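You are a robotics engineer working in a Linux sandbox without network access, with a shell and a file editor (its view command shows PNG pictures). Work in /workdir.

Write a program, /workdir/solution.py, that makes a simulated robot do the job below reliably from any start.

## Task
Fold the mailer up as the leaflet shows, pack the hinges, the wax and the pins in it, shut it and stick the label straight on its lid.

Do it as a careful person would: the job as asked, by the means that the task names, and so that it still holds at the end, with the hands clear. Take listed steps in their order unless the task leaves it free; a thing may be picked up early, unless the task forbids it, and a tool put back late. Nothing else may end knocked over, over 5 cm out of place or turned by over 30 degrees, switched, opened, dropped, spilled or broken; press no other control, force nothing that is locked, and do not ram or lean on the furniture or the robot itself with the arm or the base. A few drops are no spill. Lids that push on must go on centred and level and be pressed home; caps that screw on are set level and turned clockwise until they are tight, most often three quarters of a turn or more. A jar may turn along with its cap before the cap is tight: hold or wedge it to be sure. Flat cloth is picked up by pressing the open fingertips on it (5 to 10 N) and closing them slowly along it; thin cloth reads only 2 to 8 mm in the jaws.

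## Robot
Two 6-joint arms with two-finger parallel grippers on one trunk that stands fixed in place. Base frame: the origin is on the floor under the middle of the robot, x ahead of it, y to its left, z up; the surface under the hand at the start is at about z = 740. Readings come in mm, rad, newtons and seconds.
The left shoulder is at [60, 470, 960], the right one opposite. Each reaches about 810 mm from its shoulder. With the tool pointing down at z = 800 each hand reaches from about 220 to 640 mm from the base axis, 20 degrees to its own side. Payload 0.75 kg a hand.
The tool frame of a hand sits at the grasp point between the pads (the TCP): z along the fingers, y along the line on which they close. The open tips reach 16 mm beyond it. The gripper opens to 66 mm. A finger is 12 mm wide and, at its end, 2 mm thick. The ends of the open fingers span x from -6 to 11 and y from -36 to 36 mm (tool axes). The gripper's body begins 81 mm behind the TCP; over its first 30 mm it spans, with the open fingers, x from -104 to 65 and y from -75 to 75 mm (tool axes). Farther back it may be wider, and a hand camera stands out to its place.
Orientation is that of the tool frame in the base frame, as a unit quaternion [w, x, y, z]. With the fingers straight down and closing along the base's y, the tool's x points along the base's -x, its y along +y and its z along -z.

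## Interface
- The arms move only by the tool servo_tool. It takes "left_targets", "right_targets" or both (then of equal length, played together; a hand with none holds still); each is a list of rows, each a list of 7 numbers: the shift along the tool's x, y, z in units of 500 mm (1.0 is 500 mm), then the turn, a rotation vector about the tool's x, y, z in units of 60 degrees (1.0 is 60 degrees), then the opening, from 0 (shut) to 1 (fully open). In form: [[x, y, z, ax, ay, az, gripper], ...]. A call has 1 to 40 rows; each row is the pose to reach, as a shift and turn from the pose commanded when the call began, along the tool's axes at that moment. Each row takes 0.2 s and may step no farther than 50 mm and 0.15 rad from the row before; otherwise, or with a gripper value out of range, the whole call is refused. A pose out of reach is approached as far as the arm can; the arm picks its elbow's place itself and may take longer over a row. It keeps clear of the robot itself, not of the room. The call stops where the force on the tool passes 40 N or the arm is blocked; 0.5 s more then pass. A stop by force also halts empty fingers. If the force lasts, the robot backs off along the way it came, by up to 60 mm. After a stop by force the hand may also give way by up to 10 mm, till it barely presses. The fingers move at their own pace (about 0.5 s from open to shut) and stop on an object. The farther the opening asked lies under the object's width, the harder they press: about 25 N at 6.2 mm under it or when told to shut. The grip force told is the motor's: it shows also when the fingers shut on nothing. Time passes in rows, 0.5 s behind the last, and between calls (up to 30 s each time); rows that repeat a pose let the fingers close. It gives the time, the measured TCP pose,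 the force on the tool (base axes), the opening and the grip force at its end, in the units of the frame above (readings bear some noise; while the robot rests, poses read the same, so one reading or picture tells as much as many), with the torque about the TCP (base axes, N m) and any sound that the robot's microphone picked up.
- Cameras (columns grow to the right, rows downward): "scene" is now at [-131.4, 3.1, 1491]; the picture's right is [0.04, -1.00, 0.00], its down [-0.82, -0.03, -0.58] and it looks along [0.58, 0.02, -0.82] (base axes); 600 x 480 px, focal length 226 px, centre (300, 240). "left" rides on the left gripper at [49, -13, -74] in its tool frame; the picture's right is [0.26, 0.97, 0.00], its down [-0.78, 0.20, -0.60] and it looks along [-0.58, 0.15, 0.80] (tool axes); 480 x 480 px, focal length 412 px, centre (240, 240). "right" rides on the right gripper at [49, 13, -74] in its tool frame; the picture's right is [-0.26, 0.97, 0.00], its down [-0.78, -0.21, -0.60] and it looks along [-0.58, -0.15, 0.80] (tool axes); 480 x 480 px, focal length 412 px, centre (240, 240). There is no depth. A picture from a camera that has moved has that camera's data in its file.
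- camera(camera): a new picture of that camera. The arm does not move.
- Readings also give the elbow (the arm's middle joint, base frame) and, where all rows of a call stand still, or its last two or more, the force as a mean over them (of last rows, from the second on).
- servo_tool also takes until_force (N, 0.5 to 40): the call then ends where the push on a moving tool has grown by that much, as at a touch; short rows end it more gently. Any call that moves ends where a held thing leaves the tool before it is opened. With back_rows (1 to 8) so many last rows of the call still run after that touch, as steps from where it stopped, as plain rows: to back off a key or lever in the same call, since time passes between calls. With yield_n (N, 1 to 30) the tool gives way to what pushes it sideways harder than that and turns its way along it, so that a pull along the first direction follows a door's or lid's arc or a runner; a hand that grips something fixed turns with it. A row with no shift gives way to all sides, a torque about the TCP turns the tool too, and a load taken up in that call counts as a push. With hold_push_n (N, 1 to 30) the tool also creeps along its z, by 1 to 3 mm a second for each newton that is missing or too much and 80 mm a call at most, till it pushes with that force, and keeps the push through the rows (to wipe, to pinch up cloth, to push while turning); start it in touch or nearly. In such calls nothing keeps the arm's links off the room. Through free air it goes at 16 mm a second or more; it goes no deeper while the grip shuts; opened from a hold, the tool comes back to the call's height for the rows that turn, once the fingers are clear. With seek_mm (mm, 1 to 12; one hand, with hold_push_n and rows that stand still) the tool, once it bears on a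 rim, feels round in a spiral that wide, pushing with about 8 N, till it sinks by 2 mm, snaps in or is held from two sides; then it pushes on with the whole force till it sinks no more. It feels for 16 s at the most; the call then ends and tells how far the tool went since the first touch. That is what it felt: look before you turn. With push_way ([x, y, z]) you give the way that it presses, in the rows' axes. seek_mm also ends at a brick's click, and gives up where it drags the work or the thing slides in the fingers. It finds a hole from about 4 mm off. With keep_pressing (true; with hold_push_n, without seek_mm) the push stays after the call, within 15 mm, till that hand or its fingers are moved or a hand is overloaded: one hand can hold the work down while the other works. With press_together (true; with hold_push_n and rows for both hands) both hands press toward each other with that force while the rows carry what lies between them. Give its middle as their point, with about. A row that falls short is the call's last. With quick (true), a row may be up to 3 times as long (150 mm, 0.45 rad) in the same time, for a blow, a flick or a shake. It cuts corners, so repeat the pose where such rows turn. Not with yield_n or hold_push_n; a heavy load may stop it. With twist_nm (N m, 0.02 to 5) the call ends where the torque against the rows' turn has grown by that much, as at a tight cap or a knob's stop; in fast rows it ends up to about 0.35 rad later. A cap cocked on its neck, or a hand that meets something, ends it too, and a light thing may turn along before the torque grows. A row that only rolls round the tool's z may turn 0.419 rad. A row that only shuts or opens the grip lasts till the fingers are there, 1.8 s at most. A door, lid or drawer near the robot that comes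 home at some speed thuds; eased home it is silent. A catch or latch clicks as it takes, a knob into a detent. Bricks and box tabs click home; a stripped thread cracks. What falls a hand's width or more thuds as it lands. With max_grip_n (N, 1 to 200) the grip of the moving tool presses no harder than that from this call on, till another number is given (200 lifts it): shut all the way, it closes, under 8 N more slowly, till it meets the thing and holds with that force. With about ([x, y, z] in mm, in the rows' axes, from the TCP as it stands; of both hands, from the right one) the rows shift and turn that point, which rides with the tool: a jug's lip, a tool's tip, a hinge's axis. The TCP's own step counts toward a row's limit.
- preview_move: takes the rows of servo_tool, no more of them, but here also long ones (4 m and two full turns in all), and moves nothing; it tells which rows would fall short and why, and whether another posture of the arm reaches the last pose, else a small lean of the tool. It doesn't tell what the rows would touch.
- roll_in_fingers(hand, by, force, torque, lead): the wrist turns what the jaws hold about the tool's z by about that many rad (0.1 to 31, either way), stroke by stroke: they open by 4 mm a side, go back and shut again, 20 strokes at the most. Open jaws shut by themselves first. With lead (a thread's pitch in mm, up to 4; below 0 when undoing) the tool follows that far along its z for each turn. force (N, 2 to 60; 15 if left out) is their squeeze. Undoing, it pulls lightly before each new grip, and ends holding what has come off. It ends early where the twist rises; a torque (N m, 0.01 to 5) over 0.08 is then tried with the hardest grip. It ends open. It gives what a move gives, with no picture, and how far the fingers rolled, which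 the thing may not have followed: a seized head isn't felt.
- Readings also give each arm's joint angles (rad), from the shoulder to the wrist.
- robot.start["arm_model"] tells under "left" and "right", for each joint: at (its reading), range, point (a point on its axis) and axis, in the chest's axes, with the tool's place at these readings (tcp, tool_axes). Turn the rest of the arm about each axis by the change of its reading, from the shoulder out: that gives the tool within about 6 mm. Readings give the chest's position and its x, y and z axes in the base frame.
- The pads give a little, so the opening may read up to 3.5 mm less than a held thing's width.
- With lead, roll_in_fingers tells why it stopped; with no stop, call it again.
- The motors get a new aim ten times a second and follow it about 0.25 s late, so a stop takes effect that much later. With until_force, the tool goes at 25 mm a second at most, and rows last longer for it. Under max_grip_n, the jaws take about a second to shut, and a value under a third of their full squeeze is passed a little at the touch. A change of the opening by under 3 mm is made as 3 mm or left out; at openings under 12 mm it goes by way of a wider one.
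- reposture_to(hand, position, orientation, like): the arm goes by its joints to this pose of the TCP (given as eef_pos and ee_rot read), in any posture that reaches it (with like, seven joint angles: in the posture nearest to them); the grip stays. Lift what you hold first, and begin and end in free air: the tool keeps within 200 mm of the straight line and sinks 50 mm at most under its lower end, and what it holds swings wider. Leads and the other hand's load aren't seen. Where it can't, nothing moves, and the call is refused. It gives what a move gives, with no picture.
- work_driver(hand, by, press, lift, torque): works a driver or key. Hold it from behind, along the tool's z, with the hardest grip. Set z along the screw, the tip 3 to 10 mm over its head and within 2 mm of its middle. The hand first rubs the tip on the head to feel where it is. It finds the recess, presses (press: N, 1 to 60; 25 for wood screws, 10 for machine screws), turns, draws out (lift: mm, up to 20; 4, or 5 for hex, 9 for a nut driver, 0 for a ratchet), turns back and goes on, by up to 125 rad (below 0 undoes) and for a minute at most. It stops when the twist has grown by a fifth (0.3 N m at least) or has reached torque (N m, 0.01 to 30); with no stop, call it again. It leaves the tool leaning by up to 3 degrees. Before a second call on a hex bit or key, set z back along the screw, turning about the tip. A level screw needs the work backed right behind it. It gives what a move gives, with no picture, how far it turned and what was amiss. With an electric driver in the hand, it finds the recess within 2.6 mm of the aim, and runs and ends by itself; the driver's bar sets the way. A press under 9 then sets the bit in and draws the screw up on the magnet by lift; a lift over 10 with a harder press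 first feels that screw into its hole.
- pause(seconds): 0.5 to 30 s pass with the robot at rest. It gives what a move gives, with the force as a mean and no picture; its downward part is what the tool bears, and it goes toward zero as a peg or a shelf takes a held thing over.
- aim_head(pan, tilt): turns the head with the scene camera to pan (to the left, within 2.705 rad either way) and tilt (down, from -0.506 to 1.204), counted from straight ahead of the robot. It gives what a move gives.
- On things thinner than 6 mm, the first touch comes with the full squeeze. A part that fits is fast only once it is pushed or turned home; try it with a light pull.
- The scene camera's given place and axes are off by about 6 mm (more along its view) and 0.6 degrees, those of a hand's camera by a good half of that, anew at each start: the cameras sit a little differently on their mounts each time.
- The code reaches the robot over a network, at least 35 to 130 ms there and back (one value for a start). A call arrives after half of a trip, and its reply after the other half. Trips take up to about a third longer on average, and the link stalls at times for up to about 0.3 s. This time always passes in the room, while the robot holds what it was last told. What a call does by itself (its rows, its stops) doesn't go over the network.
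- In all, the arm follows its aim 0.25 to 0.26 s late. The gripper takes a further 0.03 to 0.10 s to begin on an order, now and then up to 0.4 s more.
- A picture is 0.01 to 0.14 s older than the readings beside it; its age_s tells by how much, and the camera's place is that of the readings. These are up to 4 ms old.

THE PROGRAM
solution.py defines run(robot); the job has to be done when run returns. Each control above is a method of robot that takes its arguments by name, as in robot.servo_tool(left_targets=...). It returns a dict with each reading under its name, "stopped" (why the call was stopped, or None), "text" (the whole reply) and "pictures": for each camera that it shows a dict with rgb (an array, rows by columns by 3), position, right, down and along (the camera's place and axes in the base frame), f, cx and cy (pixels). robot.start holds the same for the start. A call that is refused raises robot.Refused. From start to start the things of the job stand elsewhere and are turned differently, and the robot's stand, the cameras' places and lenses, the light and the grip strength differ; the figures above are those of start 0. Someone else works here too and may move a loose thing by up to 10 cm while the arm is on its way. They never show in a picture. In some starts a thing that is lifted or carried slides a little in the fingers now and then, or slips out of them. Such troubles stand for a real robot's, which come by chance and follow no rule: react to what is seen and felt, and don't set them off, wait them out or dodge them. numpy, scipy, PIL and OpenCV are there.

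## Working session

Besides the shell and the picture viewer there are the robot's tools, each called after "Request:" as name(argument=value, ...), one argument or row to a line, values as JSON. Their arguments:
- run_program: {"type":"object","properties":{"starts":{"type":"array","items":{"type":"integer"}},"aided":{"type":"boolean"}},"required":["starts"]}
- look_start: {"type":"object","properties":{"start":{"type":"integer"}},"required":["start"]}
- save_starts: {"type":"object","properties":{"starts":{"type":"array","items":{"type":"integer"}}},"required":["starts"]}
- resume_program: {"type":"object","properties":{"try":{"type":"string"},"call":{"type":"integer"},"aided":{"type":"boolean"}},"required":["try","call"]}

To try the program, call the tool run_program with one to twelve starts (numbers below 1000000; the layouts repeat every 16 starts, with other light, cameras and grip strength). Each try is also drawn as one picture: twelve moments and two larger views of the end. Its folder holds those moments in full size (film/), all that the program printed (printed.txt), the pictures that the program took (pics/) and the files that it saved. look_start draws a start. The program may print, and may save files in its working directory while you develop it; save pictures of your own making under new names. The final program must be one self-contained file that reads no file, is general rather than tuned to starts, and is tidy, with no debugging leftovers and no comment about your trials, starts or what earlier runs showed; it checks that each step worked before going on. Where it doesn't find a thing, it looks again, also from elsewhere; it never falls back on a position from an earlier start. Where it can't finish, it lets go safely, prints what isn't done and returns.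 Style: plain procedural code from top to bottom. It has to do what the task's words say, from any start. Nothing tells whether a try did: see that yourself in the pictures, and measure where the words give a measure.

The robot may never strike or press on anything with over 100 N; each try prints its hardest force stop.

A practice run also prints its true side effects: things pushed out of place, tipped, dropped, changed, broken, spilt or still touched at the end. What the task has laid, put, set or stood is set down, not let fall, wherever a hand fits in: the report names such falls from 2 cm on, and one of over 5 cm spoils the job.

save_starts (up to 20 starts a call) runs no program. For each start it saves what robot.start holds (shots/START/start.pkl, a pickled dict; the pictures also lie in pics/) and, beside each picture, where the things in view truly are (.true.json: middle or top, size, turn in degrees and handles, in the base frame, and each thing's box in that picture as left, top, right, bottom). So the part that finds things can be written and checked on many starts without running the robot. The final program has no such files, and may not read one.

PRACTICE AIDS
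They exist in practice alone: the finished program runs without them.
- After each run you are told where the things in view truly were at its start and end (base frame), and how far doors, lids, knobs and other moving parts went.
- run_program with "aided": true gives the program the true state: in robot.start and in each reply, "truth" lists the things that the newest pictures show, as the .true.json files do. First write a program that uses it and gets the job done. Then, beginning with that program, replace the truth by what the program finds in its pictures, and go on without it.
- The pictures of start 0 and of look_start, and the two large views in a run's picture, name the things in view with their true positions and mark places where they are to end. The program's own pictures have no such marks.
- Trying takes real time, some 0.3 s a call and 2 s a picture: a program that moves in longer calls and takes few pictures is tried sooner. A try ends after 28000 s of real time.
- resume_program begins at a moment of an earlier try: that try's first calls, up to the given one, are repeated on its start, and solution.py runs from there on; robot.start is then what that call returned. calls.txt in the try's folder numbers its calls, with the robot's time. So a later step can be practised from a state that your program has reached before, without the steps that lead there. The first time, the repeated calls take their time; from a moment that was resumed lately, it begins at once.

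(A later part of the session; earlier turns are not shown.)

```bash
cd /workdir; python dev/sm.py '114_start36' PACK 99999 item,grip,X,nl,by,route | cut -c1-220 | head -150
```

```text
== 114_start36 
787 PACK wax 
791 item wax [528.2 623.2] 20 (array([ 2.2, -2.8]), 0, [740.0, 760.0], 0) 
793 route 12 [365. 120. 165.] 
793 jr12/12>365,120,165 
796 grip r 2.2 15.2 
806 =(367 119 165) 
806 shift wax 0.00 0.00 [365.4 117.6 767.5] 
816 grip l 35.3 10.3 
826 item wax [364.5 116.6] 20 (array([-1.5, -1.4]), 0, [743.0, 763.0], 0) [0.6 1.2] 
826 PACK hinges 
828 item hinges [398.8 619.5] 26 (array([ 1.8, -2.5]), -1, [740.0, 766.0], 0) 
828 shift hinges 0.00 0.00 [409.5 108.4 772.9] 
836 grip l 43.6 10.9 
844 item? hinges 2.6 
844 item hinges [407.8 106.4] 26 (array([-2.2, -0.6]), -1, [743.0, 769.0], 0) [-43.8 -0.4] 
844 PACK pins 
846 item pins [581. 239.9] 40 (array([-2. , -3.1]), -1, [740.0, 780.0], 90) 
851 ! None ['left hand out of reach, approached as far as the arm can: row 1 (row 1: joint 6 at its end (1 is at the shoulder); short by 4.0 mm and 0.035 rad)'] 
852 ! None ['left hand out of reach, approached as far as the arm can: row 9 (row 9: joint 6 at its end (1 is at the shoulder); short by 5.0 mm and 0.017 rad)'] 
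853 ! None ['left hand out of reach, approached as far as the arm can: row 6 (row 6: joint 6 at its end (1 is at the shoulder); short by 10.0 mm and 0.035 rad)'] 
854 ! None ['left hand out of reach, approached as far as the arm can: row 7 (row 7: joint 6 at its end (1 is at the shoulder); short by 12.0 mm and 0.035 rad)'] 
855 ! None ['left hand out of reach, approached as far as the arm can: row 4 (row 4: joint 6 at its end (1 is at the shoulder); short by 15.0 mm and 0.035 rad)'] 
861 ! None ['left hand out of reach, approached as far as the arm can: row 3 (row 3: joint 6 at its end (1 is at the shoulder); short by 22.0 mm and 0.017 rad)'] 
863 ! None ['left hand out of reach, approached as far as the arm can: row 1 (row 1: joint 6 at its end (1 is at the shoulder); short by 18.0 mm and 0.017 rad)'] 
864 item? pins 20.7 
868 item pins [581.1 239.9] 40 (array([-1.9, -3.1]), -1, [740.0, 780.0], 90) 
872 =(367 119 165) 
876 ! None ['left hand out of reach, approached as far as the arm can: row 2 (row 2: joint 6 at its end (1 is at the shoulder); short by 10.0 mm and 0.087 rad)'] 
877 ! None ['left hand out of reach, approached as far as the arm can: row 10 (row 10: joint 6 at its end (1 is at the shoulder); short by 5.0 mm and 0.017 rad)'] 
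878 ! None ['left hand out of reach, approached as far as the arm can: row 5 (row 5: joint 6 at its end (1 is at the shoulder); short by 10.0 mm and 0.017 rad)'] 
879 ! None ['left hand out of reach, approached as far as the arm can: row 7 (row 7: joint 6 at its end (1 is at the shoulder); short by 12.0 mm and 0.035 rad)'] 
880 ! None ['left hand out of reach, approached as far as the arm can: row 4 (row 4: joint 6 at its end (1 is at the shoulder); short by 16.0 mm and 0.035 rad)'] 
886 ! None ['left hand out of reach, approached as far as the arm can: row 3 (row 3: joint 6 at its end (1 is at the shoulder); short by 12.0 mm and 0.017 rad)'] 
888 ! None ['left hand out of reach, approached as far as the arm can: row 1 (row 1: joint 6 at its end (1 is at the shoulder); short by 26.0 mm and 0.035 rad)'] 
889 item? pins 19.9 
893 item pins [580.9 240. ] 40 (array([-2.1, -3. ]), -1, [740.0, 780.0], 90) 
897 =(367 119 165) 
901 ! None ['left hand out of reach, approached as far as the arm can: row 2 (row 2: joint 6 at its end (1 is at the shoulder); short by 10.0 mm and 0.087 rad)'] 
902 ! None ['left hand out of reach, approached as far as the arm can: row 9 (row 9: joint 6 at its end (1 is at the shoulder); short by 5.0 mm and 0.017 rad)'] 
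903 ! None ['left hand out of reach, approached as far as the arm can: row 6 (row 6: joint 6 at its end (1 is at the shoulder); short by 10.0 mm and 0.035 rad)'] 
904 ! None ['left hand out of reach, approached as far as the arm can: row 8 (row 8: joint 6 at its end (1 is at the shoulder); short by 11.0 mm and 0.035 rad)'] 
905 ! None ['left hand out of reach, approached as far as the arm can: row 4 (row 4: joint 6 at its end (1 is at the shoulder); short by 6.0 mm and 0.035 rad)'] 
906 ! None ['left hand out of reach, approached as far as the arm can: row 5 (row 5: joint 6 at its end (1 is at the shoulder); short by 3.0 mm and 0.017 rad)'] 
910 ! None ['left hand out of reach, approached as far as the arm can: row 7 (row 7: joint 6 at its end (1 is at the shoulder); short by 10.0 mm and 0.017 rad)'] 
911 ! None ['left hand out of reach, approached as far as the arm can: row 3 (row 3: joint 6 at its end (1 is at the shoulder); short by 11.0 mm and 0.017 rad)'] 
913 ! None ['left hand out of reach, approached as far as the arm can: row 2 (row 2: joint 6 at its end (1 is at the shoulder); short by 23.0 mm and 0.035 rad)'] 
914 item? pins 3.2 
918 item pins [581.3 239.8] 40 (array([-1.7, -3.2]), -1, [740.0, 780.0], 90) 
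922 =(367 119 165) 
926 ! None ['left hand out of reach, approached as far as the arm can: row 2 (row 2: joint 6 at its end (1 is at the shoulder); short by 10.0 mm and 0.087 rad)'] 
927 ! None ['left hand out of reach, approached as far as the arm can: row 10 (row 10: joint 6 at its end (1 is at the shoulder); short by 5.0 mm and 0.017 rad)'] 
928 ! None ['left hand out of reach, approached as far as the arm can: row 6 (row 6: joint 6 at its end (1 is at the shoulder); short by 11.0 mm and 0.035 rad)'] 
929 ! None ['left hand out of reach, approached as far as the arm can: row 7 (row 7: joint 6 at its end (1 is at the shoulder); short by 12.0 mm and 0.035 rad)'] 
930 ! None ['left hand out of reach, approached as far as the arm can: row 4 (row 4: joint 6 at its end (1 is at the shoulder); short by 13.0 mm and 0.035 rad)'] 
936 ! None ['left hand out of reach, approached as far as the arm can: row 4 (row 4: joint 6 at its end (1 is at the shoulder); short by 22.0 mm and 0.017 rad)'] 
938 ! None ['left hand out of reach, approached as far as the arm can: row 1 (row 1: joint 6 at its end (1 is at the shoulder); short by 19.0 mm and 0.035 rad)'] 
939 item? pins 12.2 
943 item pins [581.5 239.7] 40 (array([-1.5, -3.3]), -1, [740.0, 780.0], 90) 
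947 =(367 119 165) 
951 ! None ['left hand out of reach, approached as far as the arm can: row 2 (row 2: joint 6 at its end (1 is at the shoulder); short by 10.0 mm and 0.105 rad)'] 
952 ! None ['left hand out of reach, approached as far as the arm can: row 10 (row 10: joint 6 at its end (1 is at the shoulder); short by 5.0 mm and 0.017 rad)'] 
953 ! None ['left hand out of reach, approached as far as the arm can: row 6 (row 6: joint 6 at its end (1 is at the shoulder); short by 11.0 mm and 0.035 rad)'] 
954 ! None ['left hand out of reach, approached as far as the arm can: row 7 (row 7: joint 6 at its end (1 is at the shoulder); short by 12.0 mm and 0.035 rad)'] 
955 ! None ['left hand out of reach, approached as far as the arm can: row 4 (row 4: joint 6 at its end (1 is at the shoulder); short by 13.0 mm and 0.035 rad)'] 
960 ! None ['left hand out of reach, approached as far as the arm can: row 8 (row 8: joint 6 at its end (1 is at the shoulder); short by 10.0 mm and 0.017 rad)'] 
961 ! None ['left hand out of reach, approached as far as the arm can: row 3 (row 3: joint 6 at its end (1 is at the shoulder); short by 12.0 mm and 0.017 rad)'] 
963 ! None ['left hand out of reach, approached as far as the arm can: row 2 (row 2: joint 6 at its end (1 is at the shoulder); short by 24.0 mm and 0.017 rad)'] 
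964 item? pins 10.8 
968 item pins [581.3 239.8] 40 (array([-1.7, -3.2]), -1, [740.0, 780.0], 90) 
972 =(367 119 165) 
977 ! None ['left hand out of reach, approached as far as the arm can: row 2 (row 2: joint 6 at its end (1 is at the shoulder); short by 10.0 mm and 0.087 rad)'] 
978 ! None ['left hand out of reach, approached as far as the arm can: row 9 (row 9: joint 6 at its end (1 is at the shoulder); short by 5.0 mm and 0.017 rad)'] 
979 ! None ['left hand out of reach, approached as far as the arm can: row 6 (row 6: joint 6 at its end (1 is at the shoulder); short by 10.0 mm and 0.017 rad)'] 
980 ! None ['left hand out of reach, approached as far as the arm can: row 7 (row 7: joint 6 at its end (1 is at the shoulder); short by 11.0 mm and 0.035 rad)'] 
981 ! None ['left hand out of reach, approached as far as the arm can: row 4 (row 4: joint 6 at its end (1 is at the shoulder); short by 8.0 mm and 0.035 rad)'] 
986 X pack the pins could not be packed 
987 ! None ['left hand out of reach, approached as far as the arm can: row 3 (row 3: joint 6 at its end (1 is at the shoulder); short by 22.0 mm and 0.017 rad)'] 
989 ! None ['left hand out of reach, approached as far as the arm can: row 1 (row 1: joint 6 at its end (1 is at the shoulder); short by 19.0 mm and 0.017 rad)'] 
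994 =(367 119 165) 
994 FOLD_WING wing-, wing+ 
994 by right 0.65 
1006 grip r 2.1 16.5 
1020 Sr0N[0 -1 1] (367 119 165) li-35 w-120 
1047 Sr4N[-3 1 1] (365 119 163) li-36 w-154 
1057 =(364 119 163) w-91 
1057 FOLD_WING wing+ 
1060 route 9 [ 365. -15. -135.] 
1060 jl9/9>365,-15,-135 
1065 grip l 2.8 14.1 
1076 =(365 -13 -135) 
1076 by right 0.34 
1086 grip r 2.1 17.5 
1100 Sr1N[0 0 1] (365 -12 -135) li-35 tu17 w+119 
1121 Sr0N[1 0 -2] (366 -12 -134) li-36 tu17 w+155 
1131 =(366 -12 -134) tu17 w+91 
1131 FOLD_TUCK tuck 
1133 route 20 [365. 15. -37.5] 
1133 jr20/20>365,15,-38 
1139 grip r 2.8 14.3 
1150 =(370 11 -36) 
1150 by left 0.49 
1157 grip l 2.1 17.2 
1171 Sl2N[-1 0 -2] (369 11 -36) tu109 
1185 Sl2N[0 -3 2] (366 5 -37) li16 tu58 
1195 =(368 3 -37) tu59 
1195 TUCK_IN lid 
1195 by right 0.60 
1210 Sr1N[-1 2 2] (368 3 -37) li50 
1258 Sl3N[1 1 2] (371 -4 -39) li86 tu48 
1267 =(367 1 -40) li50 
1267 TUCK_IN lid 
1267 by right 0.48 
1281 Sr1N[-1 1 -2] (368 2 -40) 
1320 Sl3N[1 1 1] (365 0 -40) li88 tu91 
1329 =(365 0 -40) li89 tu91 
1329 PRESS_LID 
1329 by right 0.03 
1350 Sr3N[-1 -1 -1] (365 0 -40) 
1356 =(365 0 -40) 
1356 STICK_LABEL 
1361 label [ 387.5 -233.5 -113.1] (array([-4.5, -1.5]), np.float64(-0.1)) 7 
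1361 peel (-120, 90, 35) (0.74, 28, 110) 
1369 grip r 0.0 20.8 
1378 snap share 0.1875 
1382 snap share 0.015625 
1387 label [ 387.4 -233.4 -113.2] (array([-4.6, -1.4]), np.float64(-0.2)) 7 
1387 peel (-120, 90, 35) (0.74, 28, 110) 
1395 grip r 0.0 22.2 
1404 snap share 0.203125 
1408 snap share 0.0 
1413 label [ 387.4 -233.1 -113.2] (array([-4.6, -1.1]), np.float64(-0.2)) 7 
1413 peel (-120, 90, 35) (0.74, 28, 110) 
1422 grip r 0.0 19.5 
1431 snap share 0.203125 
1435 snap share 0.015625 
1440 label [ 387.4 -233.6 -113.1] (array([-4.6, -1.6]), np.float64(-0.1)) 7 
1440 peel (-120, 90, 35) (0.74, 28, 110) 
1448 grip r 0.0 21.9 
1458 snap share 0.203125 
1462 snap share 0.03125 
1462 X stick_label the label could not be laid on the lid 
1462 BACK_OUT 
1464 END (365 0 -40) front:90 bac
```

```bash
cd /workdir; ls runs/114_start36 | grep -v -e views_ -e mark_ | head -20; ls runs/114_start36/film; cat runs/114_start36/printed.txt | tail -20; df -h /workdir | tail -1
```

```text
calls.txt
film
film.png
log.txt
pics
printed.txt
solution.py
00_0s.png
01_2597s.png
02_2764s.png
03_2787s.png
04_2849s.png
05_2860s.png
06_2865s.png
07_2870s.png
08_2873s.png
09_2934s.png
10_2970s.png
11_3268s.png
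Not done, from this step on: the label could not be laid on the lid
/dev/vda        252G  5.3G   76G   7% /
```

```bash
cd /workdir; for s in 36 34 42 44; do python dev/sm.py "114_start$s" 0 PINCH item,grip,X,nl | cut -c1-200 | grep -v "out of reach"; done
```

```text
== 114_start36 
0 CALIBRATE left 
38 cal 0.50 [14, 0] [ 0. 0.3 -0.3 0.5 -0.5 6.1] [-0.8 0.8 -0.3] [ 0.2 0.7 -3.3] 
38 CLEAR_TABLE 
43 item wax [539.2 418.4] 20 (array([ 2.2, -0.6]), 0, [740.0, 760.0], 0) 
49 item hinges [356.5 419.3] 26 (array([ 2.5, -0.7]), 0, [740.0, 766.0], 0) 
54 item pins [606.5 243.3] 24 (array([ 0.5, -1.7]), 0, [740.0, 764.0], 0) 
57 shift hinges 0.46 0.21 [402. 620. 770.] 
61 grip l 43.6 10.6 
70 item hinges [400.7 620. ] 26 (array([ 3.7, -2. ]), 0, [740.0, 766.0], 0) 
72 shift wax 0.00 0.00 [530. 624. 764.] 
79 grip l 35.3 10.5 
92 item wax [529.2 623.7] 20 (array([ 3.2, -2.3]), 0, [740.0, 760.0], 0) 
109 item pins [607.5 243.3] 24 (array([ 1.5, -1.7]), 0, [740.0, 764.0], 0) 
127 item? pins 28.5 
131 item pins [582.9 241.6] 40 (array([-0.1, -1.4]), -1, [740.0, 780.0], 90) 
149 item pins [583.6 240.4] 40 (array([ 0.6, -2.6]), -1, [740.0, 780.0], 90) 
149 CALIBRATE right 
183 cal 0.50 [0, 0, 14, 0] [-0.3 -0.1 -0.2 0.2 2.2 -0.3] [ 1. 0.2 -2.5] [ 1.6 -0.3 1.5] 
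186 label [ 387.7 -233.5 -113. ] (array([-4.3, -1.5]), np.float64(0.0)) 7 
194 =(399 -9 -4) 
194 FOLD_BACK back
== 114_start34 
0 CALIBRATE left 
39 cal 0.43 [13, 0] [-0.2 -0.2 0. 1.7 2.1 2.5] [-0.8 -0.5 -0.8] [ 0. -0.6 -3.8] 
39 CLEAR_TABLE 
42 item wax [550.3 392.7] 20 (array([-7.7, -4.3]), 0, [740.0, 760.0], 0) 
48 item hinges [571.6 576.8] 26 (array([-7.4, -4.2]), 0, [740.0, 766.0], 0) 
52 item pins [444.5 444.7] 24 (array([-7.5, -3.3]), 0, [740.0, 764.0], 0) 
54 shift pins 0.42 0.26 [402. 640. 768.] 
61 grip l 39.5 9.4 
73 item pins [398.6 640.5] 24 (array([-6.4, -3.5]), 0, [740.0, 764.0], 0) 
75 shift wax 0.00 0.00 [502. 640. 764.] 
84 grip l 35.4 10.0 
97 item wax [500.2 640.1] 20 (array([-6.8, -3.9]), 0, [740.0, 760.0], 0) 
101 =(393 126 -75) 
103 plr11/13>395,-15,0 
115 ! row 2 (left hand):  40 N  [] 
115 X together row 2 (left hand):  40 N 
115 X drag row 2 (left hand):  40 N 
115 BACK_OUT 
129 =(403 21 -17) 
132 plr5/5>380,-45,8 
154 =(388 -40 4) 
154 CALIBRATE right 
187 cal 0.45 [0, 0, 0, 0, 0, 14, 0] [ 0.1 0.3 0. 0.5 -0.5 -3.3] [-2.4 -1.6 -0.4] [ 2. -1. -0.3] 
190 label [ 489.7 -282. -54.7] (array([-3.3, 2. ]), np.float64(0.3)) 8 
194 =(388 -40 4) 
194 FOLD_BACK back
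== 114_start42 
0 CALIBRATE left 
41 cal 0.52 [14, 0] [ 0.5 0.1 -0.4 -1.6 0.5 -1.3] [-1.4 -0.8 0.9] [-5.1 1.2 6.8] 
41 CLEAR_TABLE 
44 item wax [368.4 532.2] 20 (array([-1.6, 0.2]), 0, [740.0, 760.0], 0) 
50 item hinges [633. 501.8] 26 (array([-1. , 0.8]), 0, [740.0, 766.0], 0) 
54 item pins [447.6 401.8] 24 (array([-2.4, -0.2]), 0, [740.0, 764.0], 0) 
56 shift pins 0.17 0.21 [402. 644. 768.] 
66 grip l 39.6 9.2 
77 item pins [398.5 642.4] 24 (array([-1.5, 0.4]), 0, [740.0, 764.0], 0) 
81 =(470 170 58) 
84 plr14/14>395,-30,30 
104 =(413 -21 36) 
104 CALIBRATE right 
139 cal 0.50 [0, 0, 0, 0, 14, 0] [ 1. 0.7 -0.3 -3.7 -0.3 0.4] [-1.2 1.8 0.8] [ 2.7 -0.8 -4.2] 
142 label [ 419.1 -238.1 -54.5] (array([ 0.1, -0.1]), np.float64(0.5)) 11 
147 =(413 -21 36) 
147 FOLD_BACK back
== 114_start44 
0 CALIBRATE left 
41 cal 0.45 [13, 0] [ 0.4 -0.2 0.3 -1.7 0.8 -1.8] [-0.9 -1.3 -0.9] [-3.1 3. 1.3] 
41 CLEAR_TABLE 
44 item wax [454.3 423.7] 20 (array([-4.7, -0.3]), 0, [740.0, 760.0], 0) 
50 item hinges [402.3 556.2] 26 (array([-3.7, 0.2]), 0, [740.0, 766.0], 0) 
54 item pins [558.5 310.9] 24 (array([-4.5, 0.9]), -1, [740.0, 764.0], 0) 
56 shift wax 0.18 0.35 [354. 668. 764.] 
62 grip l 35.4 9.9 
72 item wax [351.2 667.3] 20 (array([-3.8, -0.7]), 0, [740.0, 760.0], 0) 
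74 shift pins 0.01 0.10 [478.1 664. 766.9] 
81 grip l 39.6 10.1 
91 item pins [470.3 664.1] 24 (array([-3.7, 0.1]), 0, [740.0, 764.0], 0) 
95 =(303 180 -70) 
98 plr13/15>365,0,-8 
123 =(359 29 -20) 
126 plr5/5>365,-30,8 
148 =(365 -17 2) 
148 CALIBRATE right 
184 cal 0.53 [0, 0, 0, 0, 0, 14, 0] [ 0.5 0. -0.7 -1.5 1.5 2.4] [-1.2 0.7 -3.2] [-3.4 3.6 0.8] 
187 label [ 460. -218.9 -117.3] (array([-4. , 0.1]), np.float64(0.7)) 5 
191 =(365 -17 2) 
191 FOLD_BACK back
```

View /workdir/runs/114_start36/film.png

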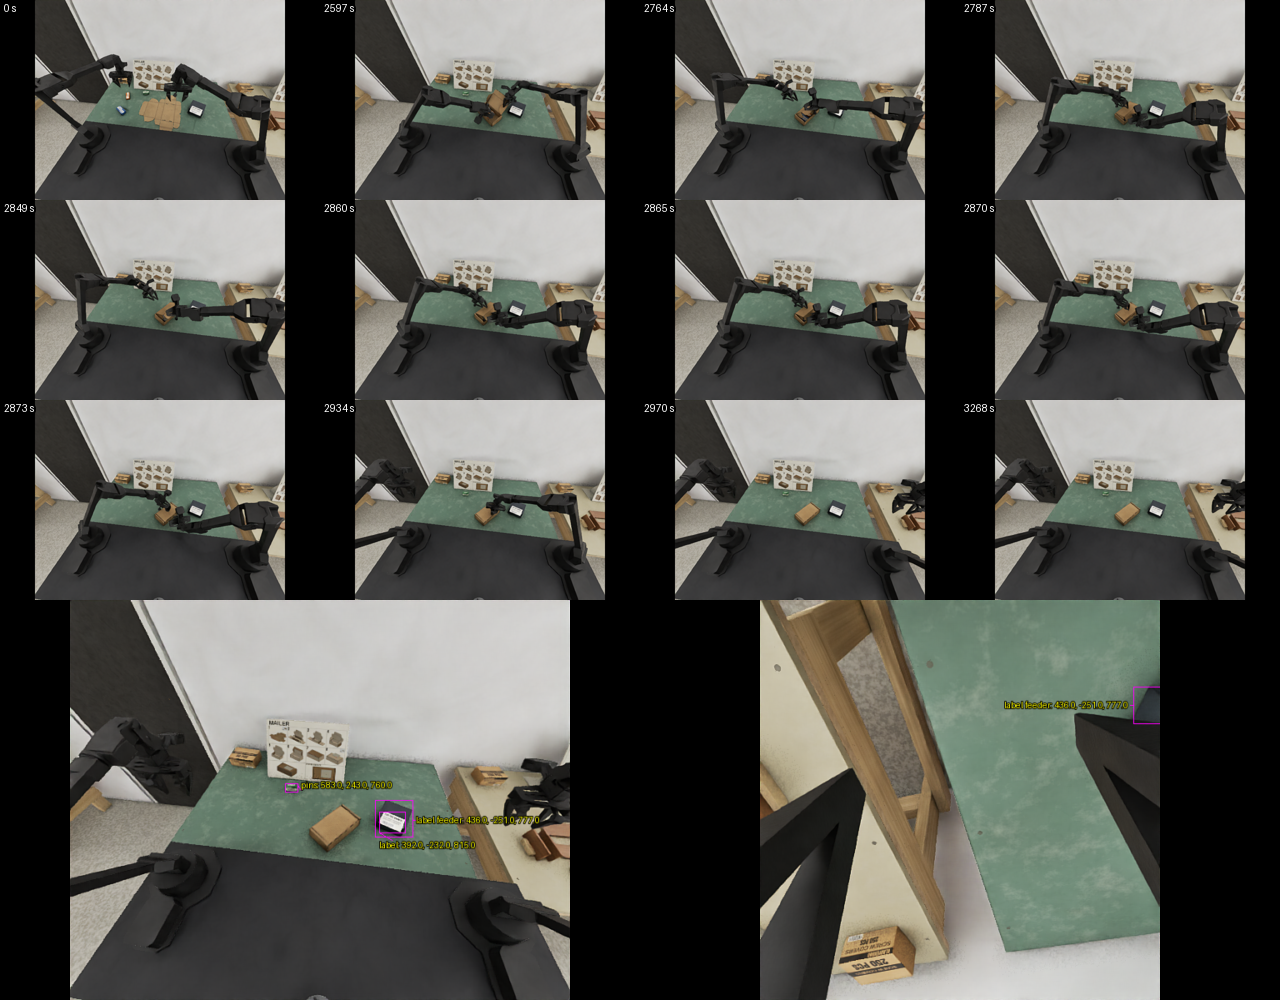

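```bash
cd /workdir; for s in 36 34; do python dev/sm.py "114_start$s" TUCK_IN PRESS w,by,X,nl | cut -c1-200 | sed 's/\[ /[/g' | head -100; done
```

```text
== 114_start36 
1195 TUCK_IN lid 
1195 by right 0.60 
1203 w t r [0 36 166] [0 0 -3] F [-1 10 0] g0/22 l [-33 106 136] [0 0 -5] F [-1 0 1] g66/0 | [2 2] 0 lid7 tuck59 w-91 w+91 
1205 w t r [0 6 159] [0 1 0] F [-1 8 -1] g0/21 l [-33 106 136] [0 0 -6] F [-1 0 1] g66/0 | [2 2] 0 lid21 tuck59 w-91 w+91 
1207 w t r [0 -21 142] [0 1 1] F [-2 7 1] g0/22 l [-33 106 136] [0 0 -6] F [-1 0 0] g66/0 | [2 2] 0 lid35 tuck60 w-91 w+91 
1209 w t r [-1 -41 118] [-1 2 2] F [-2 6 0] g0/22 l [-33 106 135] [0 0 -6] F [-1 0 1] g66/0 | [2 2] 0 lid50 tuck62 w-91 w+91 
1210 Sr1N[-1 2 2] (368 3 -37) li50 
1212 w m r [-1 -42 119] [-1 1 2] F [-1 5 -1] g0/23 l [2 42 73] [1 1 -2] F [-5 0 2] g66/0 | [2 2] 0 lid50 tuck62 w-91 w+91 
1217 w m r [0 -42 119] [0 1 2] F [-1 4 -2] g0/22 l [8 38 68] [3 4 1] F [-6 2 4] g66/0 | [2 2] 0 lid50 tuck62 w-91 w+91 
1219 w m r [0 -62 111] [0 1 -1] F [-2 6 -3] g0/22 l [8 37 67] [3 3 0] F [-6 1 4] g66/0 | [3 1] 0 lid50 tuck62 w-91 w+91 
1221 w t r [0 -53 95] [0 0 0] F [0 0 4] g0/22 l [8 36 67] [3 2 0] F [-5 1 2] g66/0 | [3 1] 0 lid52 tuck87 w-91 w+91 
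1223 w t r [1 -48 89] [1 -1 -1] F [2 -6 4] g0/22 l [8 37 66] [3 3 -1] F [-4 0 2] g66/0 | [3 6] 0 lid54 tuck91 w-91 w+91 
1225 w t r [0 -41 85] [0 -1 -2] F [2 -8 4] g0/22 l [7 40 66] [2 6 -1] F [-2 1 0] g66/0 | [2 10] 0 lid55 tuck100 w-91 w+91 
1227 w t r [0 -41 85] [0 -1 -2] F [1 -6 2] g0/22 l [7 40 66] [2 6 -1] F [1 3 2] g66/0 | [3 10] 0 lid55 tuck100 w-91 w+91 
1229 w t r [0 -41 84] [0 -1 -3] F [1 -6 1] g0/22 l [6 40 66] [2 6 -1] F [0 4 1] g66/0 | [3 10] 0 lid55 tuck100 w-91 w+91 
1231 w t r [1 -41 85] [1 -1 -2] F [0 -3 -1] g0/22 l [6 39 66] [2 5 -1] F [-1 5 3] g66/0 | [3 10] 0 lid55 tuck100 w-91 w+91 
1233 w t r [1 -41 85] [1 -1 -1] F [0 -4 -1] g0/22 l [7 39 67] [2 5 -1] F [0 5 1] g66/0 | [3 10] 0 lid54 tuck102 w-91 w+91 
1235 w t r [-1 -45 77] [-1 -1 1] F [0 -3 4] g0/22 l [6 37 64] [2 5 -1] F [0 5 -2] g66/0 | [3 10] 0 lid61 tuck99 w-91 w+90 
1237 w t r [-1 -48 69] [-1 -1 0] F [0 -3 3] g0/22 l [8 35 66] [3 6 3] F [-2 7 0] g66/0 | [4 9] 0 lid62 tuck98 w-91 w+90 
1239 w t r [-1 -48 69] [-1 -2 0] F [1 -4 4] g0/22 l [8 35 66] [3 5 4] F [-2 7 3] g66/0 | [4 9] 0 lid62 tuck98 w-91 w+90 
1241 w t r [-1 -50 63] [-1 -1 0] F [0 -4 3] g0/22 l [10 34 69] [5 6 9] F [-6 9 8] g66/0 | [5 9] 0 lid62 tuck98 w-91 w+90 
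1243 w t r [-1 -51 62] [-1 -2 0] F [-1 -6 4] g0/22 l [11 34 69] [6 6 9] F [-13 11 21] g66/0 | [6 8] 0 lid62 tuck98 w-91 w+90 
1245 w t r [-1 -51 62] [-1 -2 -1] F [0 -7 5] g0/22 l [11 34 69] [6 6 9] F [-11 12 22] g66/0 | [6 8] 0 lid62 tuck98 w-91 w+90 
1247 w t r [-1 -51 61] [-1 -2 -1] F [0 -7 4] g0/22 l [11 34 69] [6 6 9] F [-11 11 22] g66/0 | [6 8] 0 lid62 tuck98 w-91 w+90 
1249 w t r [0 -51 61] [0 -2 -1] F [-1 -7 5] g0/22 l [11 34 69] [6 6 9] F [-12 10 26] g66/0 | [6 8] 0 lid62 tuck98 w-91 w+90 
1251 w t r [-14 -78 85] [0 0 -1] F [-1 4 -4] g0/22 l [2 33 48] [-3 5 -12] F [2 0 5] g66/0 | [3 8] -1 lid84 tuck60 w-91 w+90 
1253 w t r [-14 -78 85] [0 0 -1] F [-1 5 -3] g0/22 l [4 31 49] [-1 5 -6] F [-7 3 14] g66/0 | [5 6] -1 lid86 tuck48 w-91 w+90 
1255 w t r [-13 -78 85] [0 0 -1] F [-1 4 -3] g0/23 l [4 30 50] [0 4 -6] F [0 1 2] g66/0 | [5 5] -1 lid86 tuck48 w-91 w+90 
1257 w t r [-13 -79 85] [0 0 -1] F [0 4 -3] g0/22 l [7 25 54] [2 1 3] F [-7 3 11] g66/0 | [9 -1] -2 lid86 tuck48 w-91 w+90 
1258 Sl3N[1 1 2] (371 -4 -39) li86 tu48 
1260 w m r [-13 -79 85] [0 0 -1] F [-1 3 -4] g0/22 l [-3 31 76] [3 2 -3] F [7 -1 -3] g66/0 | [4 -1] -2 lid64 tuck52 w-91 w+90 
1267 =(367 1 -40) li50 
1267 TUCK_IN lid 
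1267 by right 0.48 
1274 w t r [0 -43 118] [0 0 -1] F [1 -6 2] g0/20 l [-32 108 137] [1 1 -4] F [-1 0 2] g66/0 | [1 4] 0 lid50 tuck59 w-91 w+90 
1276 w t r [-1 -42 119] [-1 1 -1] F [1 -4 2] g0/20 l [-32 108 137] [1 1 -5] F [0 0 2] g66/0 | [1 4] 0 lid50 tuck59 w-91 w+90 
1278 w t r [-1 -41 119] [-1 2 0] F [0 -3 2] g0/20 l [-32 108 137] [1 1 -5] F [-1 0 1] g66/0 | [1 4] 0 lid50 tuck60 w-91 w+90 
1280 w t r [-1 -42 118] [-1 1 -2] F [0 -1 1] g0/20 l [-32 108 136] [1 1 -5] F [-1 1 1] g66/0 | [1 4] 0 lid51 tuck60 w-91 w+90 
1281 Sr1N[-1 1 -2] (368 2 -40) 
1283 w m r [-1 -42 117] [-1 0 -2] F [2 -1 2] g0/20 l [2 42 74] [2 0 -1] F [-6 1 1] g66/0 | [1 4] 0 lid51 tuck60 w-91 w+90 
1287 w m r [0 -43 117] [0 0 -2] F [1 -1 1] g0/20 l [7 36 66] [3 2 -1] F [-7 0 2] g66/0 | [1 4] 0 lid54 tuck60 w-91 w+90 
1289 w m r [0 -63 112] [0 0 -2] F [-2 6 -3] g0/21 l [8 36 66] [3 2 -1] F [-6 0 2] g66/0 | [1 4] 0 lid54 tuck60 w-91 w+90 
1291 w t r [0 -54 93] [0 0 -2] F [-1 -1 4] g0/20 l [8 36 66] [3 2 -1] F [-4 1 2] g66/0 | [1 5] 0 lid56 tuck77 w-91 w+90 
1293 w t r [0 -49 89] [0 -1 -1] F [1 -6 3] g0/20 l [8 38 66] [3 4 -1] F [-3 1 2] g66/0 | [0 7] 0 lid57 tuck86 w-91 w+90 
1295 w t r [-3 -41 87] [-3 -1 0] F [1 -8 4] g0/21 l [7 42 65] [2 8 -2] F [-2 2 1] g66/0 | [-1 12] 0 lid58 tuck93 w-91 w+90 
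1297 w t r [-2 -40 87] [-2 0 0] F [2 -9 4] g0/20 l [6 42 65] [2 8 -2] F [5 4 -2] g66/0 | [-1 12] 0 lid58 tuck95 w-91 w+90 
1299 w t r [-2 -39 88] [-2 1 1] F [1 -7 3] g0/20 l [6 41 66] [1 7 -2] F [2 7 -1] g66/0 | [-1 10] 0 lid57 tuck99 w-91 w+90 
1301 w t r [-1 -39 87] [-1 1 0] F [1 -7 3] g0/20 l [5 41 66] [0 6 -2] F [-2 4 -2] g66/0 | [-2 10] 0 lid56 tuck101 w-91 w+90 
1303 w t r [-1 -39 87] [-1 1 0] F [0 -7 4] g0/21 l [5 39 66] [1 5 -1] F [-2 6 -1] g66/0 | [-1 8] 0 lid55 tuck105 w-91 w+90 
1305 w t r [1 -44 74] [1 -1 -2] F [0 -4 3] g0/20 l [5 35 64] [0 3 -1] F [5 7 -3] g66/0 | [-2 7] 1 lid62 tuck106 w-91 w+90 
1307 w t r [1 -47 68] [1 -1 -1] F [0 -4 2] g0/20 l [6 32 62] [1 2 -1] F [-1 6 -4] g66/0 | [-1 5] 1 lid67 tuck106 w-91 w+90 
1309 w t r [1 -49 61] [1 0 -2] F [0 -3 3] g0/20 l [6 29 59] [2 1 -1] F [-1 6 -2] g66/0 | [-1 5] 1 lid72 tuck104 w-91 w+90 
1311 w t r [-14 -77 85] [0 1 -1] F [-2 4 -4] g0/20 l [8 29 61] [3 0 1] F [1 -1 -4] g66/0 | [0 3] 0 lid72 tuck102 w-91 w+90 
1313 w t r [-14 -77 85] [0 1 -1] F [-1 5 -4] g0/20 l [9 29 58] [5 3 3] F [-2 2 -1] g66/0 | [0 2] 0 lid78 tuck99 w-91 w+90 
1315 w t r [-14 -78 85] [0 1 -1] F [-1 4 -4] g0/20 l [9 29 58] [5 3 3] F [3 0 -1] g66/0 | [0 2] 0 lid78 tuck99 w-91 w+90 
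1317 w t r [-13 -78 85] [0 1 -1] F [-2 4 -3] g0/20 l [8 27 54] [3 2 3] F [-5 3 4] g66/0 | [0 1] 0 lid87 tuck93 w-91 w+90 
1319 w t r [-13 -78 85] [0 1 -1] F [-2 4 -3] g0/20 l [7 26 52] [2 1 1] F [-4 2 3] g66/0 | [0 1] 0 lid88 tuck91 w-91 w+90 
1320 Sl3N[1 1 1] (365 0 -40) li88 tu91 
1322 w m r [-14 -78 85] [0 0 -1] F [-1 3 -3] g0/21 l [-4 31 76] [2 1 -3] F [7 -1 -3] g66/0 | [0 1] 0 lid89 tuck91 w-91 w+90 
1329 =(365 0 -40) li89 tu91
== 114_start34 
1234 TUCK_IN lid 
1234 by right 1.88 
1244 w t r [-8 30 168] [1 -1 2] F [-3 0 1] g0/26 l [58 100 128] [-1 3 -5] F [0 1 1] g66/0 | [3 -3] -1 lid4 tuck60 w-94 w+94 
1246 w t r [-5 30 168] [3 -1 2] F [0 0 1] g0/26 l [58 101 127] [-1 3 -5] F [0 0 1] g66/0 | [3 -3] -1 lid5 tuck60 w-94 w+94 
1248 w t r [-8 1 153] [3 -1 -3] F [-3 0 0] g0/26 l [58 101 127] [-1 3 -6] F [-1 1 1] g66/0 | [1 -3] 0 lid22 tuck68 w-94 w+94 
1250 w t r [-8 0 154] [4 -3 -1] F [6 -2 1] g0/25 l [58 101 127] [-1 3 -6] F [0 1 1] g66/0 | [1 -3] 0 lid16 tuck80 w-94 w+94 
1252 w t r [-12 -24 138] [4 -2 0] F [5 -1 1] g0/25 l [59 101 127] [0 3 -6] F [1 1 1] g66/0 | [0 -2] 0 lid30 tuck82 w-94 w+94 
1254 w t r [-13 -26 135] [3 -4 -3] F [4 -2 2] g0/26 l [59 101 127] [0 3 -6] F [1 1 1] g66/0 | [0 -2] -1 lid31 tuck86 w-94 w+94 
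1256 w t r [-16 -41 122] [6 -1 7] F [-2 1 3] g0/26 l [59 101 127] [0 3 -6] F [0 1 1] g66/0 | [-1 -1] -1 lid36 tuck83 w-94 w+94 
1258 w t r [-18 -44 114] [4 -4 0] F [4 0 2] g0/26 l [59 101 127] [0 3 -6] F [0 1 1] g66/0 | [-1 -1] -1 lid39 tuck87 w-94 w+94 
1260 w t r [-18 -44 113] [4 -4 -1] F [5 -2 2] g0/25 l [59 101 127] [0 3 -6] F [0 0 1] g66/0 | [-1 -1] -1 lid39 tuck88 w-94 w+94 
1262 w t r [-17 -44 120] [5 -5 5] F [-5 1 2] g0/26 l [58 101 127] [-1 3 -6] F [0 0 0] g66/0 | [-1 -1] -1 lid36 tuck83 w-94 w+94 
1264 w t r [-18 -44 110] [3 -4 -4] F [4 -2 1] g0/26 l [58 101 127] [-1 3 -6] F [0 0 1] g66/0 | [-1 -1] -1 lid38 tuck92 w-94 w+94 
1265 Sr5N[3 -4 -4] (399 -23 44) li38 tu92 
1267 w m r [-19 -48 105] [2 -8 -9] F [5 -3 -1] g0/26 l [5 42 76] [2 0 1] F [2 6 4] g66/0 | [-2 0] -1 lid43 tuck88 w-94 w+94 
1272 w m r [-20 -50 106] [2 -11 -9] F [2 -3 -1] g0/26 l [0 33 71] [4 -2 3] F [1 7 4] g66/0 | [-2 -4] -3 lid49 tuck81 w-94 w+94 
1274 w m r [-34 -58 101] [-2 -1 -9] F [8 -3 0] g0/26 l [-3 34 69] [1 -1 1] F [0 4 2] g66/0 | [-5 -3] -4 lid52 tuck72 w-94 w+94 
1275 ! None ['right hand out of reach, approached as far as the arm can: row 2 (row 2: joint 2 at its end (1 is at the shoulder); short by 5.0 mm and 0.035 rad)'] 
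1276 w t r [-35 -57 103] [0 0 0] F [5 -1 1] g0/25 l [-3 34 69] [0 0 0] F [0 3 2] g66/0 | [-5 -3] -4 lid52 tuck72 w-94 w+94 
1277 ! None ['right hand out of reach, approached as far as the arm can: row 3 (row 3: joint 2 at its end (1 is at the shoulder); short by 4.0 mm and 0.017 rad)'] 
1278 w t r [-33 -53 95] [0 0 0] F [3 -2 0] g0/26 l [-4 33 67] [0 0 0] F [1 -1 2] g66/0 | [-6 -3] -4 lid53 tuck84 w-94 w+94 
1279 ! None ['right hand out of reach, approached as far as the arm can: row 1 (row 1: joint 2 at its end (1 is at the shoulder); short by 4.0 mm and 0.017 rad)'] 
1280 w t r [-32 -53 99] [0 0 0] F [-9 -1 1] g0/26 l [-5 36 66] [0 0 0] F [0 -4 -1] g66/0 | [-5 -3] -4 lid52 tuck81 w-94 w+94 
1281 ! None ['right hand out of reach, approached as far as the arm can: row 2 (row 2: joint 2 at its end (1 is at the shoulder); short by 5.0 mm and 0.017 rad)'] 
1282 w t r [-32 -49 95] [0 0 0] F [4 -3 3] g0/26 l [-5 38 70] [0 0 0] F [0 -6 -4] g66/0 | [-5 2] -5 lid54 tuck84 w-94 w+94 
1283 ! None ['right hand out of reach, approached as far as the arm can: row 1 (row 1: joint 2 at its end (1 is at the shoulder); short by 6.0 mm and 0.017 rad)'] 
1284 w t r [-32 -48 94] [0 0 0] F [1 -2 3] g0/26 l [-4 37 70] [0 0 0] F [1 5 1] g66/0 | [-4 1] -5 lid54 tuck86 w-94 w+94 
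1285 ! None ['right hand out of reach, approached as far as the arm can: row 1 (row 1: joint 2 at its end (1 is at the shoulder); short by 5.0 mm and 0.017 rad)'] 
1286 w t r [-32 -48 95] [0 0 0] F [-2 -1 2] g0/26 l [-3 32 71] [0 0 0] F [-1 8 4] g66/1 | [-4 -5] -6 lid51 tuck97 w-94 w+94 
1287 ! None ['right hand out of reach, approached as far as the arm can: row 1 (row 1: joint 2 at its end (1 is at the shoulder); short by 5.0 mm and 0.017 rad)'] 
1288 w t r [-32 -47 91] [0 0 0] F [-3 -2 2] g0/26 l [-3 33 67] [0 0 0] F [-1 6 5] g66/0 | [-4 -3] -7 lid54 tuck98 w-94 w+94 
1289 ! None ['right hand out of reach, approached as far as the arm can: row 1 (row 1: joint 2 at its end (1 is at the shoulder); short by 5.0 mm and 0.017 rad)'] 
1290 w t r [-32 -46 89] [0 0 0] F [3 -3 3] g0/26 l [-3 35 65] [0 0 0] F [1 -5 -2] g66/0 | [-4 -1] -7 lid55 tuck97 w-94 w+94 
1291 ! None ['right hand out of reach, approached as far as the arm can: row 1 (row 1: joint 2 at its end (1 is at the shoulder); short by 5.0 mm and 0.017 rad)'] 
1292 w t r [-32 -42 87] [0 0 0] F [7 -5 2] g0/26 l [-4 39 68] [0 0 0] F [0 -3 -4] g66/0 | [-4 4] -8 lid56 tuck97 w-94 w+94 
1293 ! None ['right hand out of reach, approached as far as the arm can: row 1 (row 1: joint 2 at its end (1 is at the shoulder); short by 5.0 mm and 0.017 rad)'] 
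1294 w t r [-34 -41 82] [0 0 0] F [9 -5 -1] g0/26 l [-5 37 71] [0 0 0] F [1 7 0] g66/0 | [-5 2] -9 lid53 tuck105 w-94 w+94 
1295 ! None ['right hand out of reach, approached as far as the arm can: row 1 (row 1: joint 2 at its end (1 is at the shoulder); short by 6.0 mm and 0.017 rad)'] 
1296 w t r [-34 -41 82] [0 0 0] F [0 -3 0] g0/26 l [-5 31 73] [0 0 0] F [1 10 3] g66/0 | [-5 -4] -10 lid52 tuck113 w-94 w+94 
1297 ! None ['right hand out of reach, approached as far as the arm can: row 1 (row 1: joint 2 at its end (1 is at the shoulder); short by 6.0 mm and 0.017 rad)'] 
1298 w t r [-33 -42 81] [0 0 0] F [7 -6 0] g0/26 l [-6 27 70] [0 0 0] F [0 11 7] g66/0 | [-6 -6] -11 lid56 tuck118 w-94 w+94 
1299 ! None ['right hand out of reach, approached as far as the arm can: row 1 (row 1: joint 2 at its end (1 is at the shoulder); short by 6.0 mm and 0.017 rad)'] 
1300 w t r [-33 -44 81] [0 0 0] F [2 -6 -1] g0/26 l [-6 26 68] [0 0 0] F [2 14 14] g66/0 | [-6 -6] -11 lid59 tuck118 w-94 w+94 
1301 ! None ['right hand out of reach, approached as far as the arm can: row 1 (row 1: joint 2 at its end (1 is at the shoulder); short by 6.0 mm and 0.017 rad)'] 
1302 w t r [-33 -49 80] [0 0 0] F [-4 -5 0] g0/26 l [-5 25 61] [0 0 0] F [0 10 14] g66/0 | [-6 -6] -11 lid69 tuck103 w-94 w+94 
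1303 ! None ['right hand out of reach, approached as far as the arm can: row 1 (row 1: joint 2 at its end (1 is at the shoulder); short by 6.0 mm and 0.017 rad)'] 
1304 w t r [-33 -50 80] [0 0 0] F [4 -8 0] g0/26 l [-4 27 59] [0 0 0] F [-2 6 13] g66/0 | [-6 -6] -11 lid70 tuck102 w-94 w+94 
1305 ! None ['right hand out of reach, approached as far as the arm can: row 1 (row 1: joint 2 at its end (1 is at the shoulder); short by 7.0 mm and 0.017 rad)'] 
1306 w t r [-33 -49 79] [0 0 0] F [1 -5 1] g0/25 l [-3 28 60] [0 0 0] F [-2 2 8] g66/0 | [-4 -5] -11 lid70 tuck102 w-95 w+94 
1307 ! None ['right hand out of reach, approached as far as the arm can: row 1 (row 1: joint 2 at its end (1 is at the shoulder); short by 6.0 mm and 0.017 rad)'] 
1308 w t r [-33 -44 80] [0 0 0] F [0 -4 1] g0/25 l [-1 32 61] [0 0 0] F [-1 -4 4] g66/0 | [-2 -1] -12 lid70 tuck102 w-95 w+94 
1309 ! None ['right hand out of reach, approached as far as the arm can: row 1 (row 1: joint 2 at its end (1 is at the shoulder); short by 6.0 mm and 0.017 rad)'] 
1310 w t r [-33 -44 77] [0 0 0] F [5 -7 0] g0/26 l [-1 33 61] [0 0 0] F [0 -1 10] g66/0 | [-2 -1] -12 lid71 tuck102 w-95 w+94 
1311 ! None ['right hand out of reach, approached as far as the arm can: row 1 (row 1: joint 2 at its end (1 is at the shoulder); short by 7.0 mm and 0.017 rad)'] 
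1312 w t r [-33 -46 77] [0 0 0] F [-8 -4 1] g0/26 l [-2 30 61] [0 0 0] F [1 11 17] g66/0 | [-2 -3] -13 lid70 tuck102 w-95 w+94 
1314 w t r [-32 -54 80] [1 -8 2] F [1 -7 1] g0/26 l [-2 21 64] [2 -5 7] F [2 18 22] g65/0 | [-1 -10] -17 lid70 tuck103 w-95 w+94 
1316 w t r [-32 -54 80] [1 -8 2] F [0 -7 1] g0/26 l [-2 21 64] [2 -5 7] F [3 14 26] g66/0 | [-1 -10] -17 lid70 tuck103 w-95 w+94 
1318 w t r [-32 -58 79] [1 -12 2] F [-3 -8 1] g0/25 l [-2 18 68] [2 -7 16] F [5 23 31] g64/0 | [-2 -14] -19 lid70 tuck103 w-96 w+94 
1319 ! row 2 (left hand):  45 N  [] 
1319 X together row 2 (left hand):  45 N 
1319 X stroke row 2 (left hand):  45 N 
1319 X tuck_in row 2 (left hand):  45 N 
1319 BACK_OUT 
1321 ! None ['right hand out of reach, approached as far as the arm can: row 3 (row 3: joint 2 at its end (1 is at the shoulder); short by 9.0 mm and 0.0 rad)'] 
1335 =(410 -34 26) li69 tu103 
1335 TUCK_IN lid 
1335 by right 9.00 
1345 w t r [2 -38 112] [2 0 3] F [-4 1 2] g0/25 l [-61 96 132] [-2 -1 -1] F [0 1 1] g66/0 | [3 -4] 0 lid69 tuck103 w-95 w+94 
1347 w t r [1 -38 108] [1 0 0] F [-6 0 0] g0/26 l [-61 96 132] [-2 -1 -1] F [-1 1 1] g66/0 | [3 -4] 0 lid69 tuck103 w-95 w+94 
1349 w t r [1 -38 108] [1 -1 0] F [-4 -1 2] g0/26 l [-61 96 132] [-2 -1 -1] F [1 2 2] g66/0 | [3 -4] 0 lid69 tuck103 w-95 w+94 
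1351 w t r [1 -38 108] [1 0 -1] F [-4 -1 2] g0/26 l [-61 96 132] [-2 -1 -1] F [0 1 0] g66/0 | [3 -4] 0 lid69 tuck103 w-95 w+94 
1352 Sr1N[1 0 -1] (410 -34 26) 
1354 w m r [1 -38 108] [1 0 -1] F [-3 0 1] g0/26 l [-2 42 75] [1 0 0] F [1 4 2] g66/0 | [3 -4] 0 lid69 tuck103 w-95 w+94 
1356 w m r [1 -38 108] [1 0 -1] F [-3 0 1] g0/26 l [4 35 68] [0 0 0] F [-1 5 3] g66/0 | [3 -4] 0 lid69 tuck103 w-95 w+94 
1358 w m r [-1 -54 92] [-1 -1 1] F [0 0 2] g0/26 l [4 35 68] [0 0 0] F [0 3 2] g66/0 | [3 -4] 0 lid69 tuck103 w-95 w+94 
1360 w t r [-2 -48 88] [-2 -2 -1] F [-3 0 1] g0/26 l [4 34 68] [0 0 0] F [1 5 2] g66/0 | [3 -4] 0 lid69 tuck103 w-95 w+94 
1362 w t r [-1 -48 91] [-1 0 2] F [-4 0 6] g0/26 l [4 34 68] [0 0 0] F [-1 5 2] g66/0 | [3 -4] 0 lid69 tuck103 w-95 w+94 
1364 w t r [5 -48 91] [5 -7 4] F [-8 -2 6] g0/26 l [4 34 68] [0 -1 0] F [-1 4 1] g66/0 | [3 -4] 0 lid69 tuck103 w-95 w+94 
1366 w t r [6 -48 90] [6 -7 3] F [-6 -3 10] g0/26 l [4 34 68] [0 -1 0] F [0 3 2] g66/0 | [3 -4] 0 lid69 tuck103 w-95 w+94 
1368 w t r [3 -47 89] [3 -7 3] F [-4 -4 11] g0/26 l [4 34 68] [0 -1 0] F [0 3 2] g66/0 | [3 -4] 0 lid69 tuck103 w-95 w+94 
1370 w t r [2 -47 89] [2 -7 3] F [-2 -6 12] g0/26 l [4 34 68] [0 -1 0] F [0 2 3] g66/0 | [3 -4] 0 lid69 tuck103 w-95 w+94 
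1372 w t r [3 -47 89] [3 -7 2] F [-4 -7 16] g0/26 l [4 34 68] [0 -1 0] F [-1 2 2] g66/0 | [3 -3] -1 lid69 tuck103 w-95 w+94 
1374 w t r [4 -47 89] [4 -3 13] F [-13 -7 24] g0/26 l [4 32 66] [0 0 0] F [0 5 2] g66/0 | [3 -3] -1 lid69 tuck103 w-95 w+94 
1376 w t r [6 -47 87] [6 -3 11] F [-8 -8 32] g0/26 l [5 32 66] [0 0 0] F [1 5 2] g66/0 | [3 -2] 0 lid70 tuck102 w-95 w+94 
1377 ! row 2 (right hand):  40 N  [] 
1377 X together row 2 (right hand):  40 N 
1377 X tuck_in row 2 (right hand):  40 N 
1377 BACK_OUT 
1392 =(407 -33 24) 
1392 TUCK_IN lid 
1392 by right 9.00 
1402 w t r [1 -38 112] [1 -1 2] F [-6 -1 1] g0/27 l [-59 97 132] [0 -2 0] F [0 2 1] g66/0 | [3 -3] -1 lid70 tuck102 w-95 w+94 
1404 w t r [1 -38 110] [1 -1 0] F [-4 -1 1] g0/25 l [-59 97 132] [0 -2 0] F [1 2 1] g66/0 | [3 -3] -1 lid70 tuck102 w-95 w+94 
1406 w t r [1 -38 110] [1 -1 0] F [-4 -1 1] g0/26 l [-59 97 132] [0 -2 0] F [0 1 1] g66/0 | [3 -3] -1 lid70 tuck102 w-95 w+94 
1408 w t r [2 -38 110] [2 -1 0] F [-3 0 1] g0/26 l [-59 97 132] [0 -2 0] F [1 1 2] g66/0 | [3 -3] -1 lid70 tuck102 w-95 w+94 
1409 Sr0N[2 -1 0] (407 -33 24) 
1411 w m r [2 -38 110] [2 -1 0] F [-2 0 1] g0/26 l [-1 42 74] [2 0 -1] F [0 4 2] g66/0 | [3 -3] -1 lid70 tuck102 w-95 w+94 
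1416 w m r [2 -37 110] [2 -1 0] F [-2 -1 1] g0/26 l [4 35 69] [0 0 1] F [0 4 2] g66/0 | [3 -3] -1 lid70 tuck102 w-95 w+94 
1418 w m r [0 -53 92] [0 -2 -1] F [0 -1 2] g0/25 l [4 35 70] [0 0 1] F [0 4 2] g66/0 | [3 -3] -1 lid70 tuck102 w-95 w+94 
```

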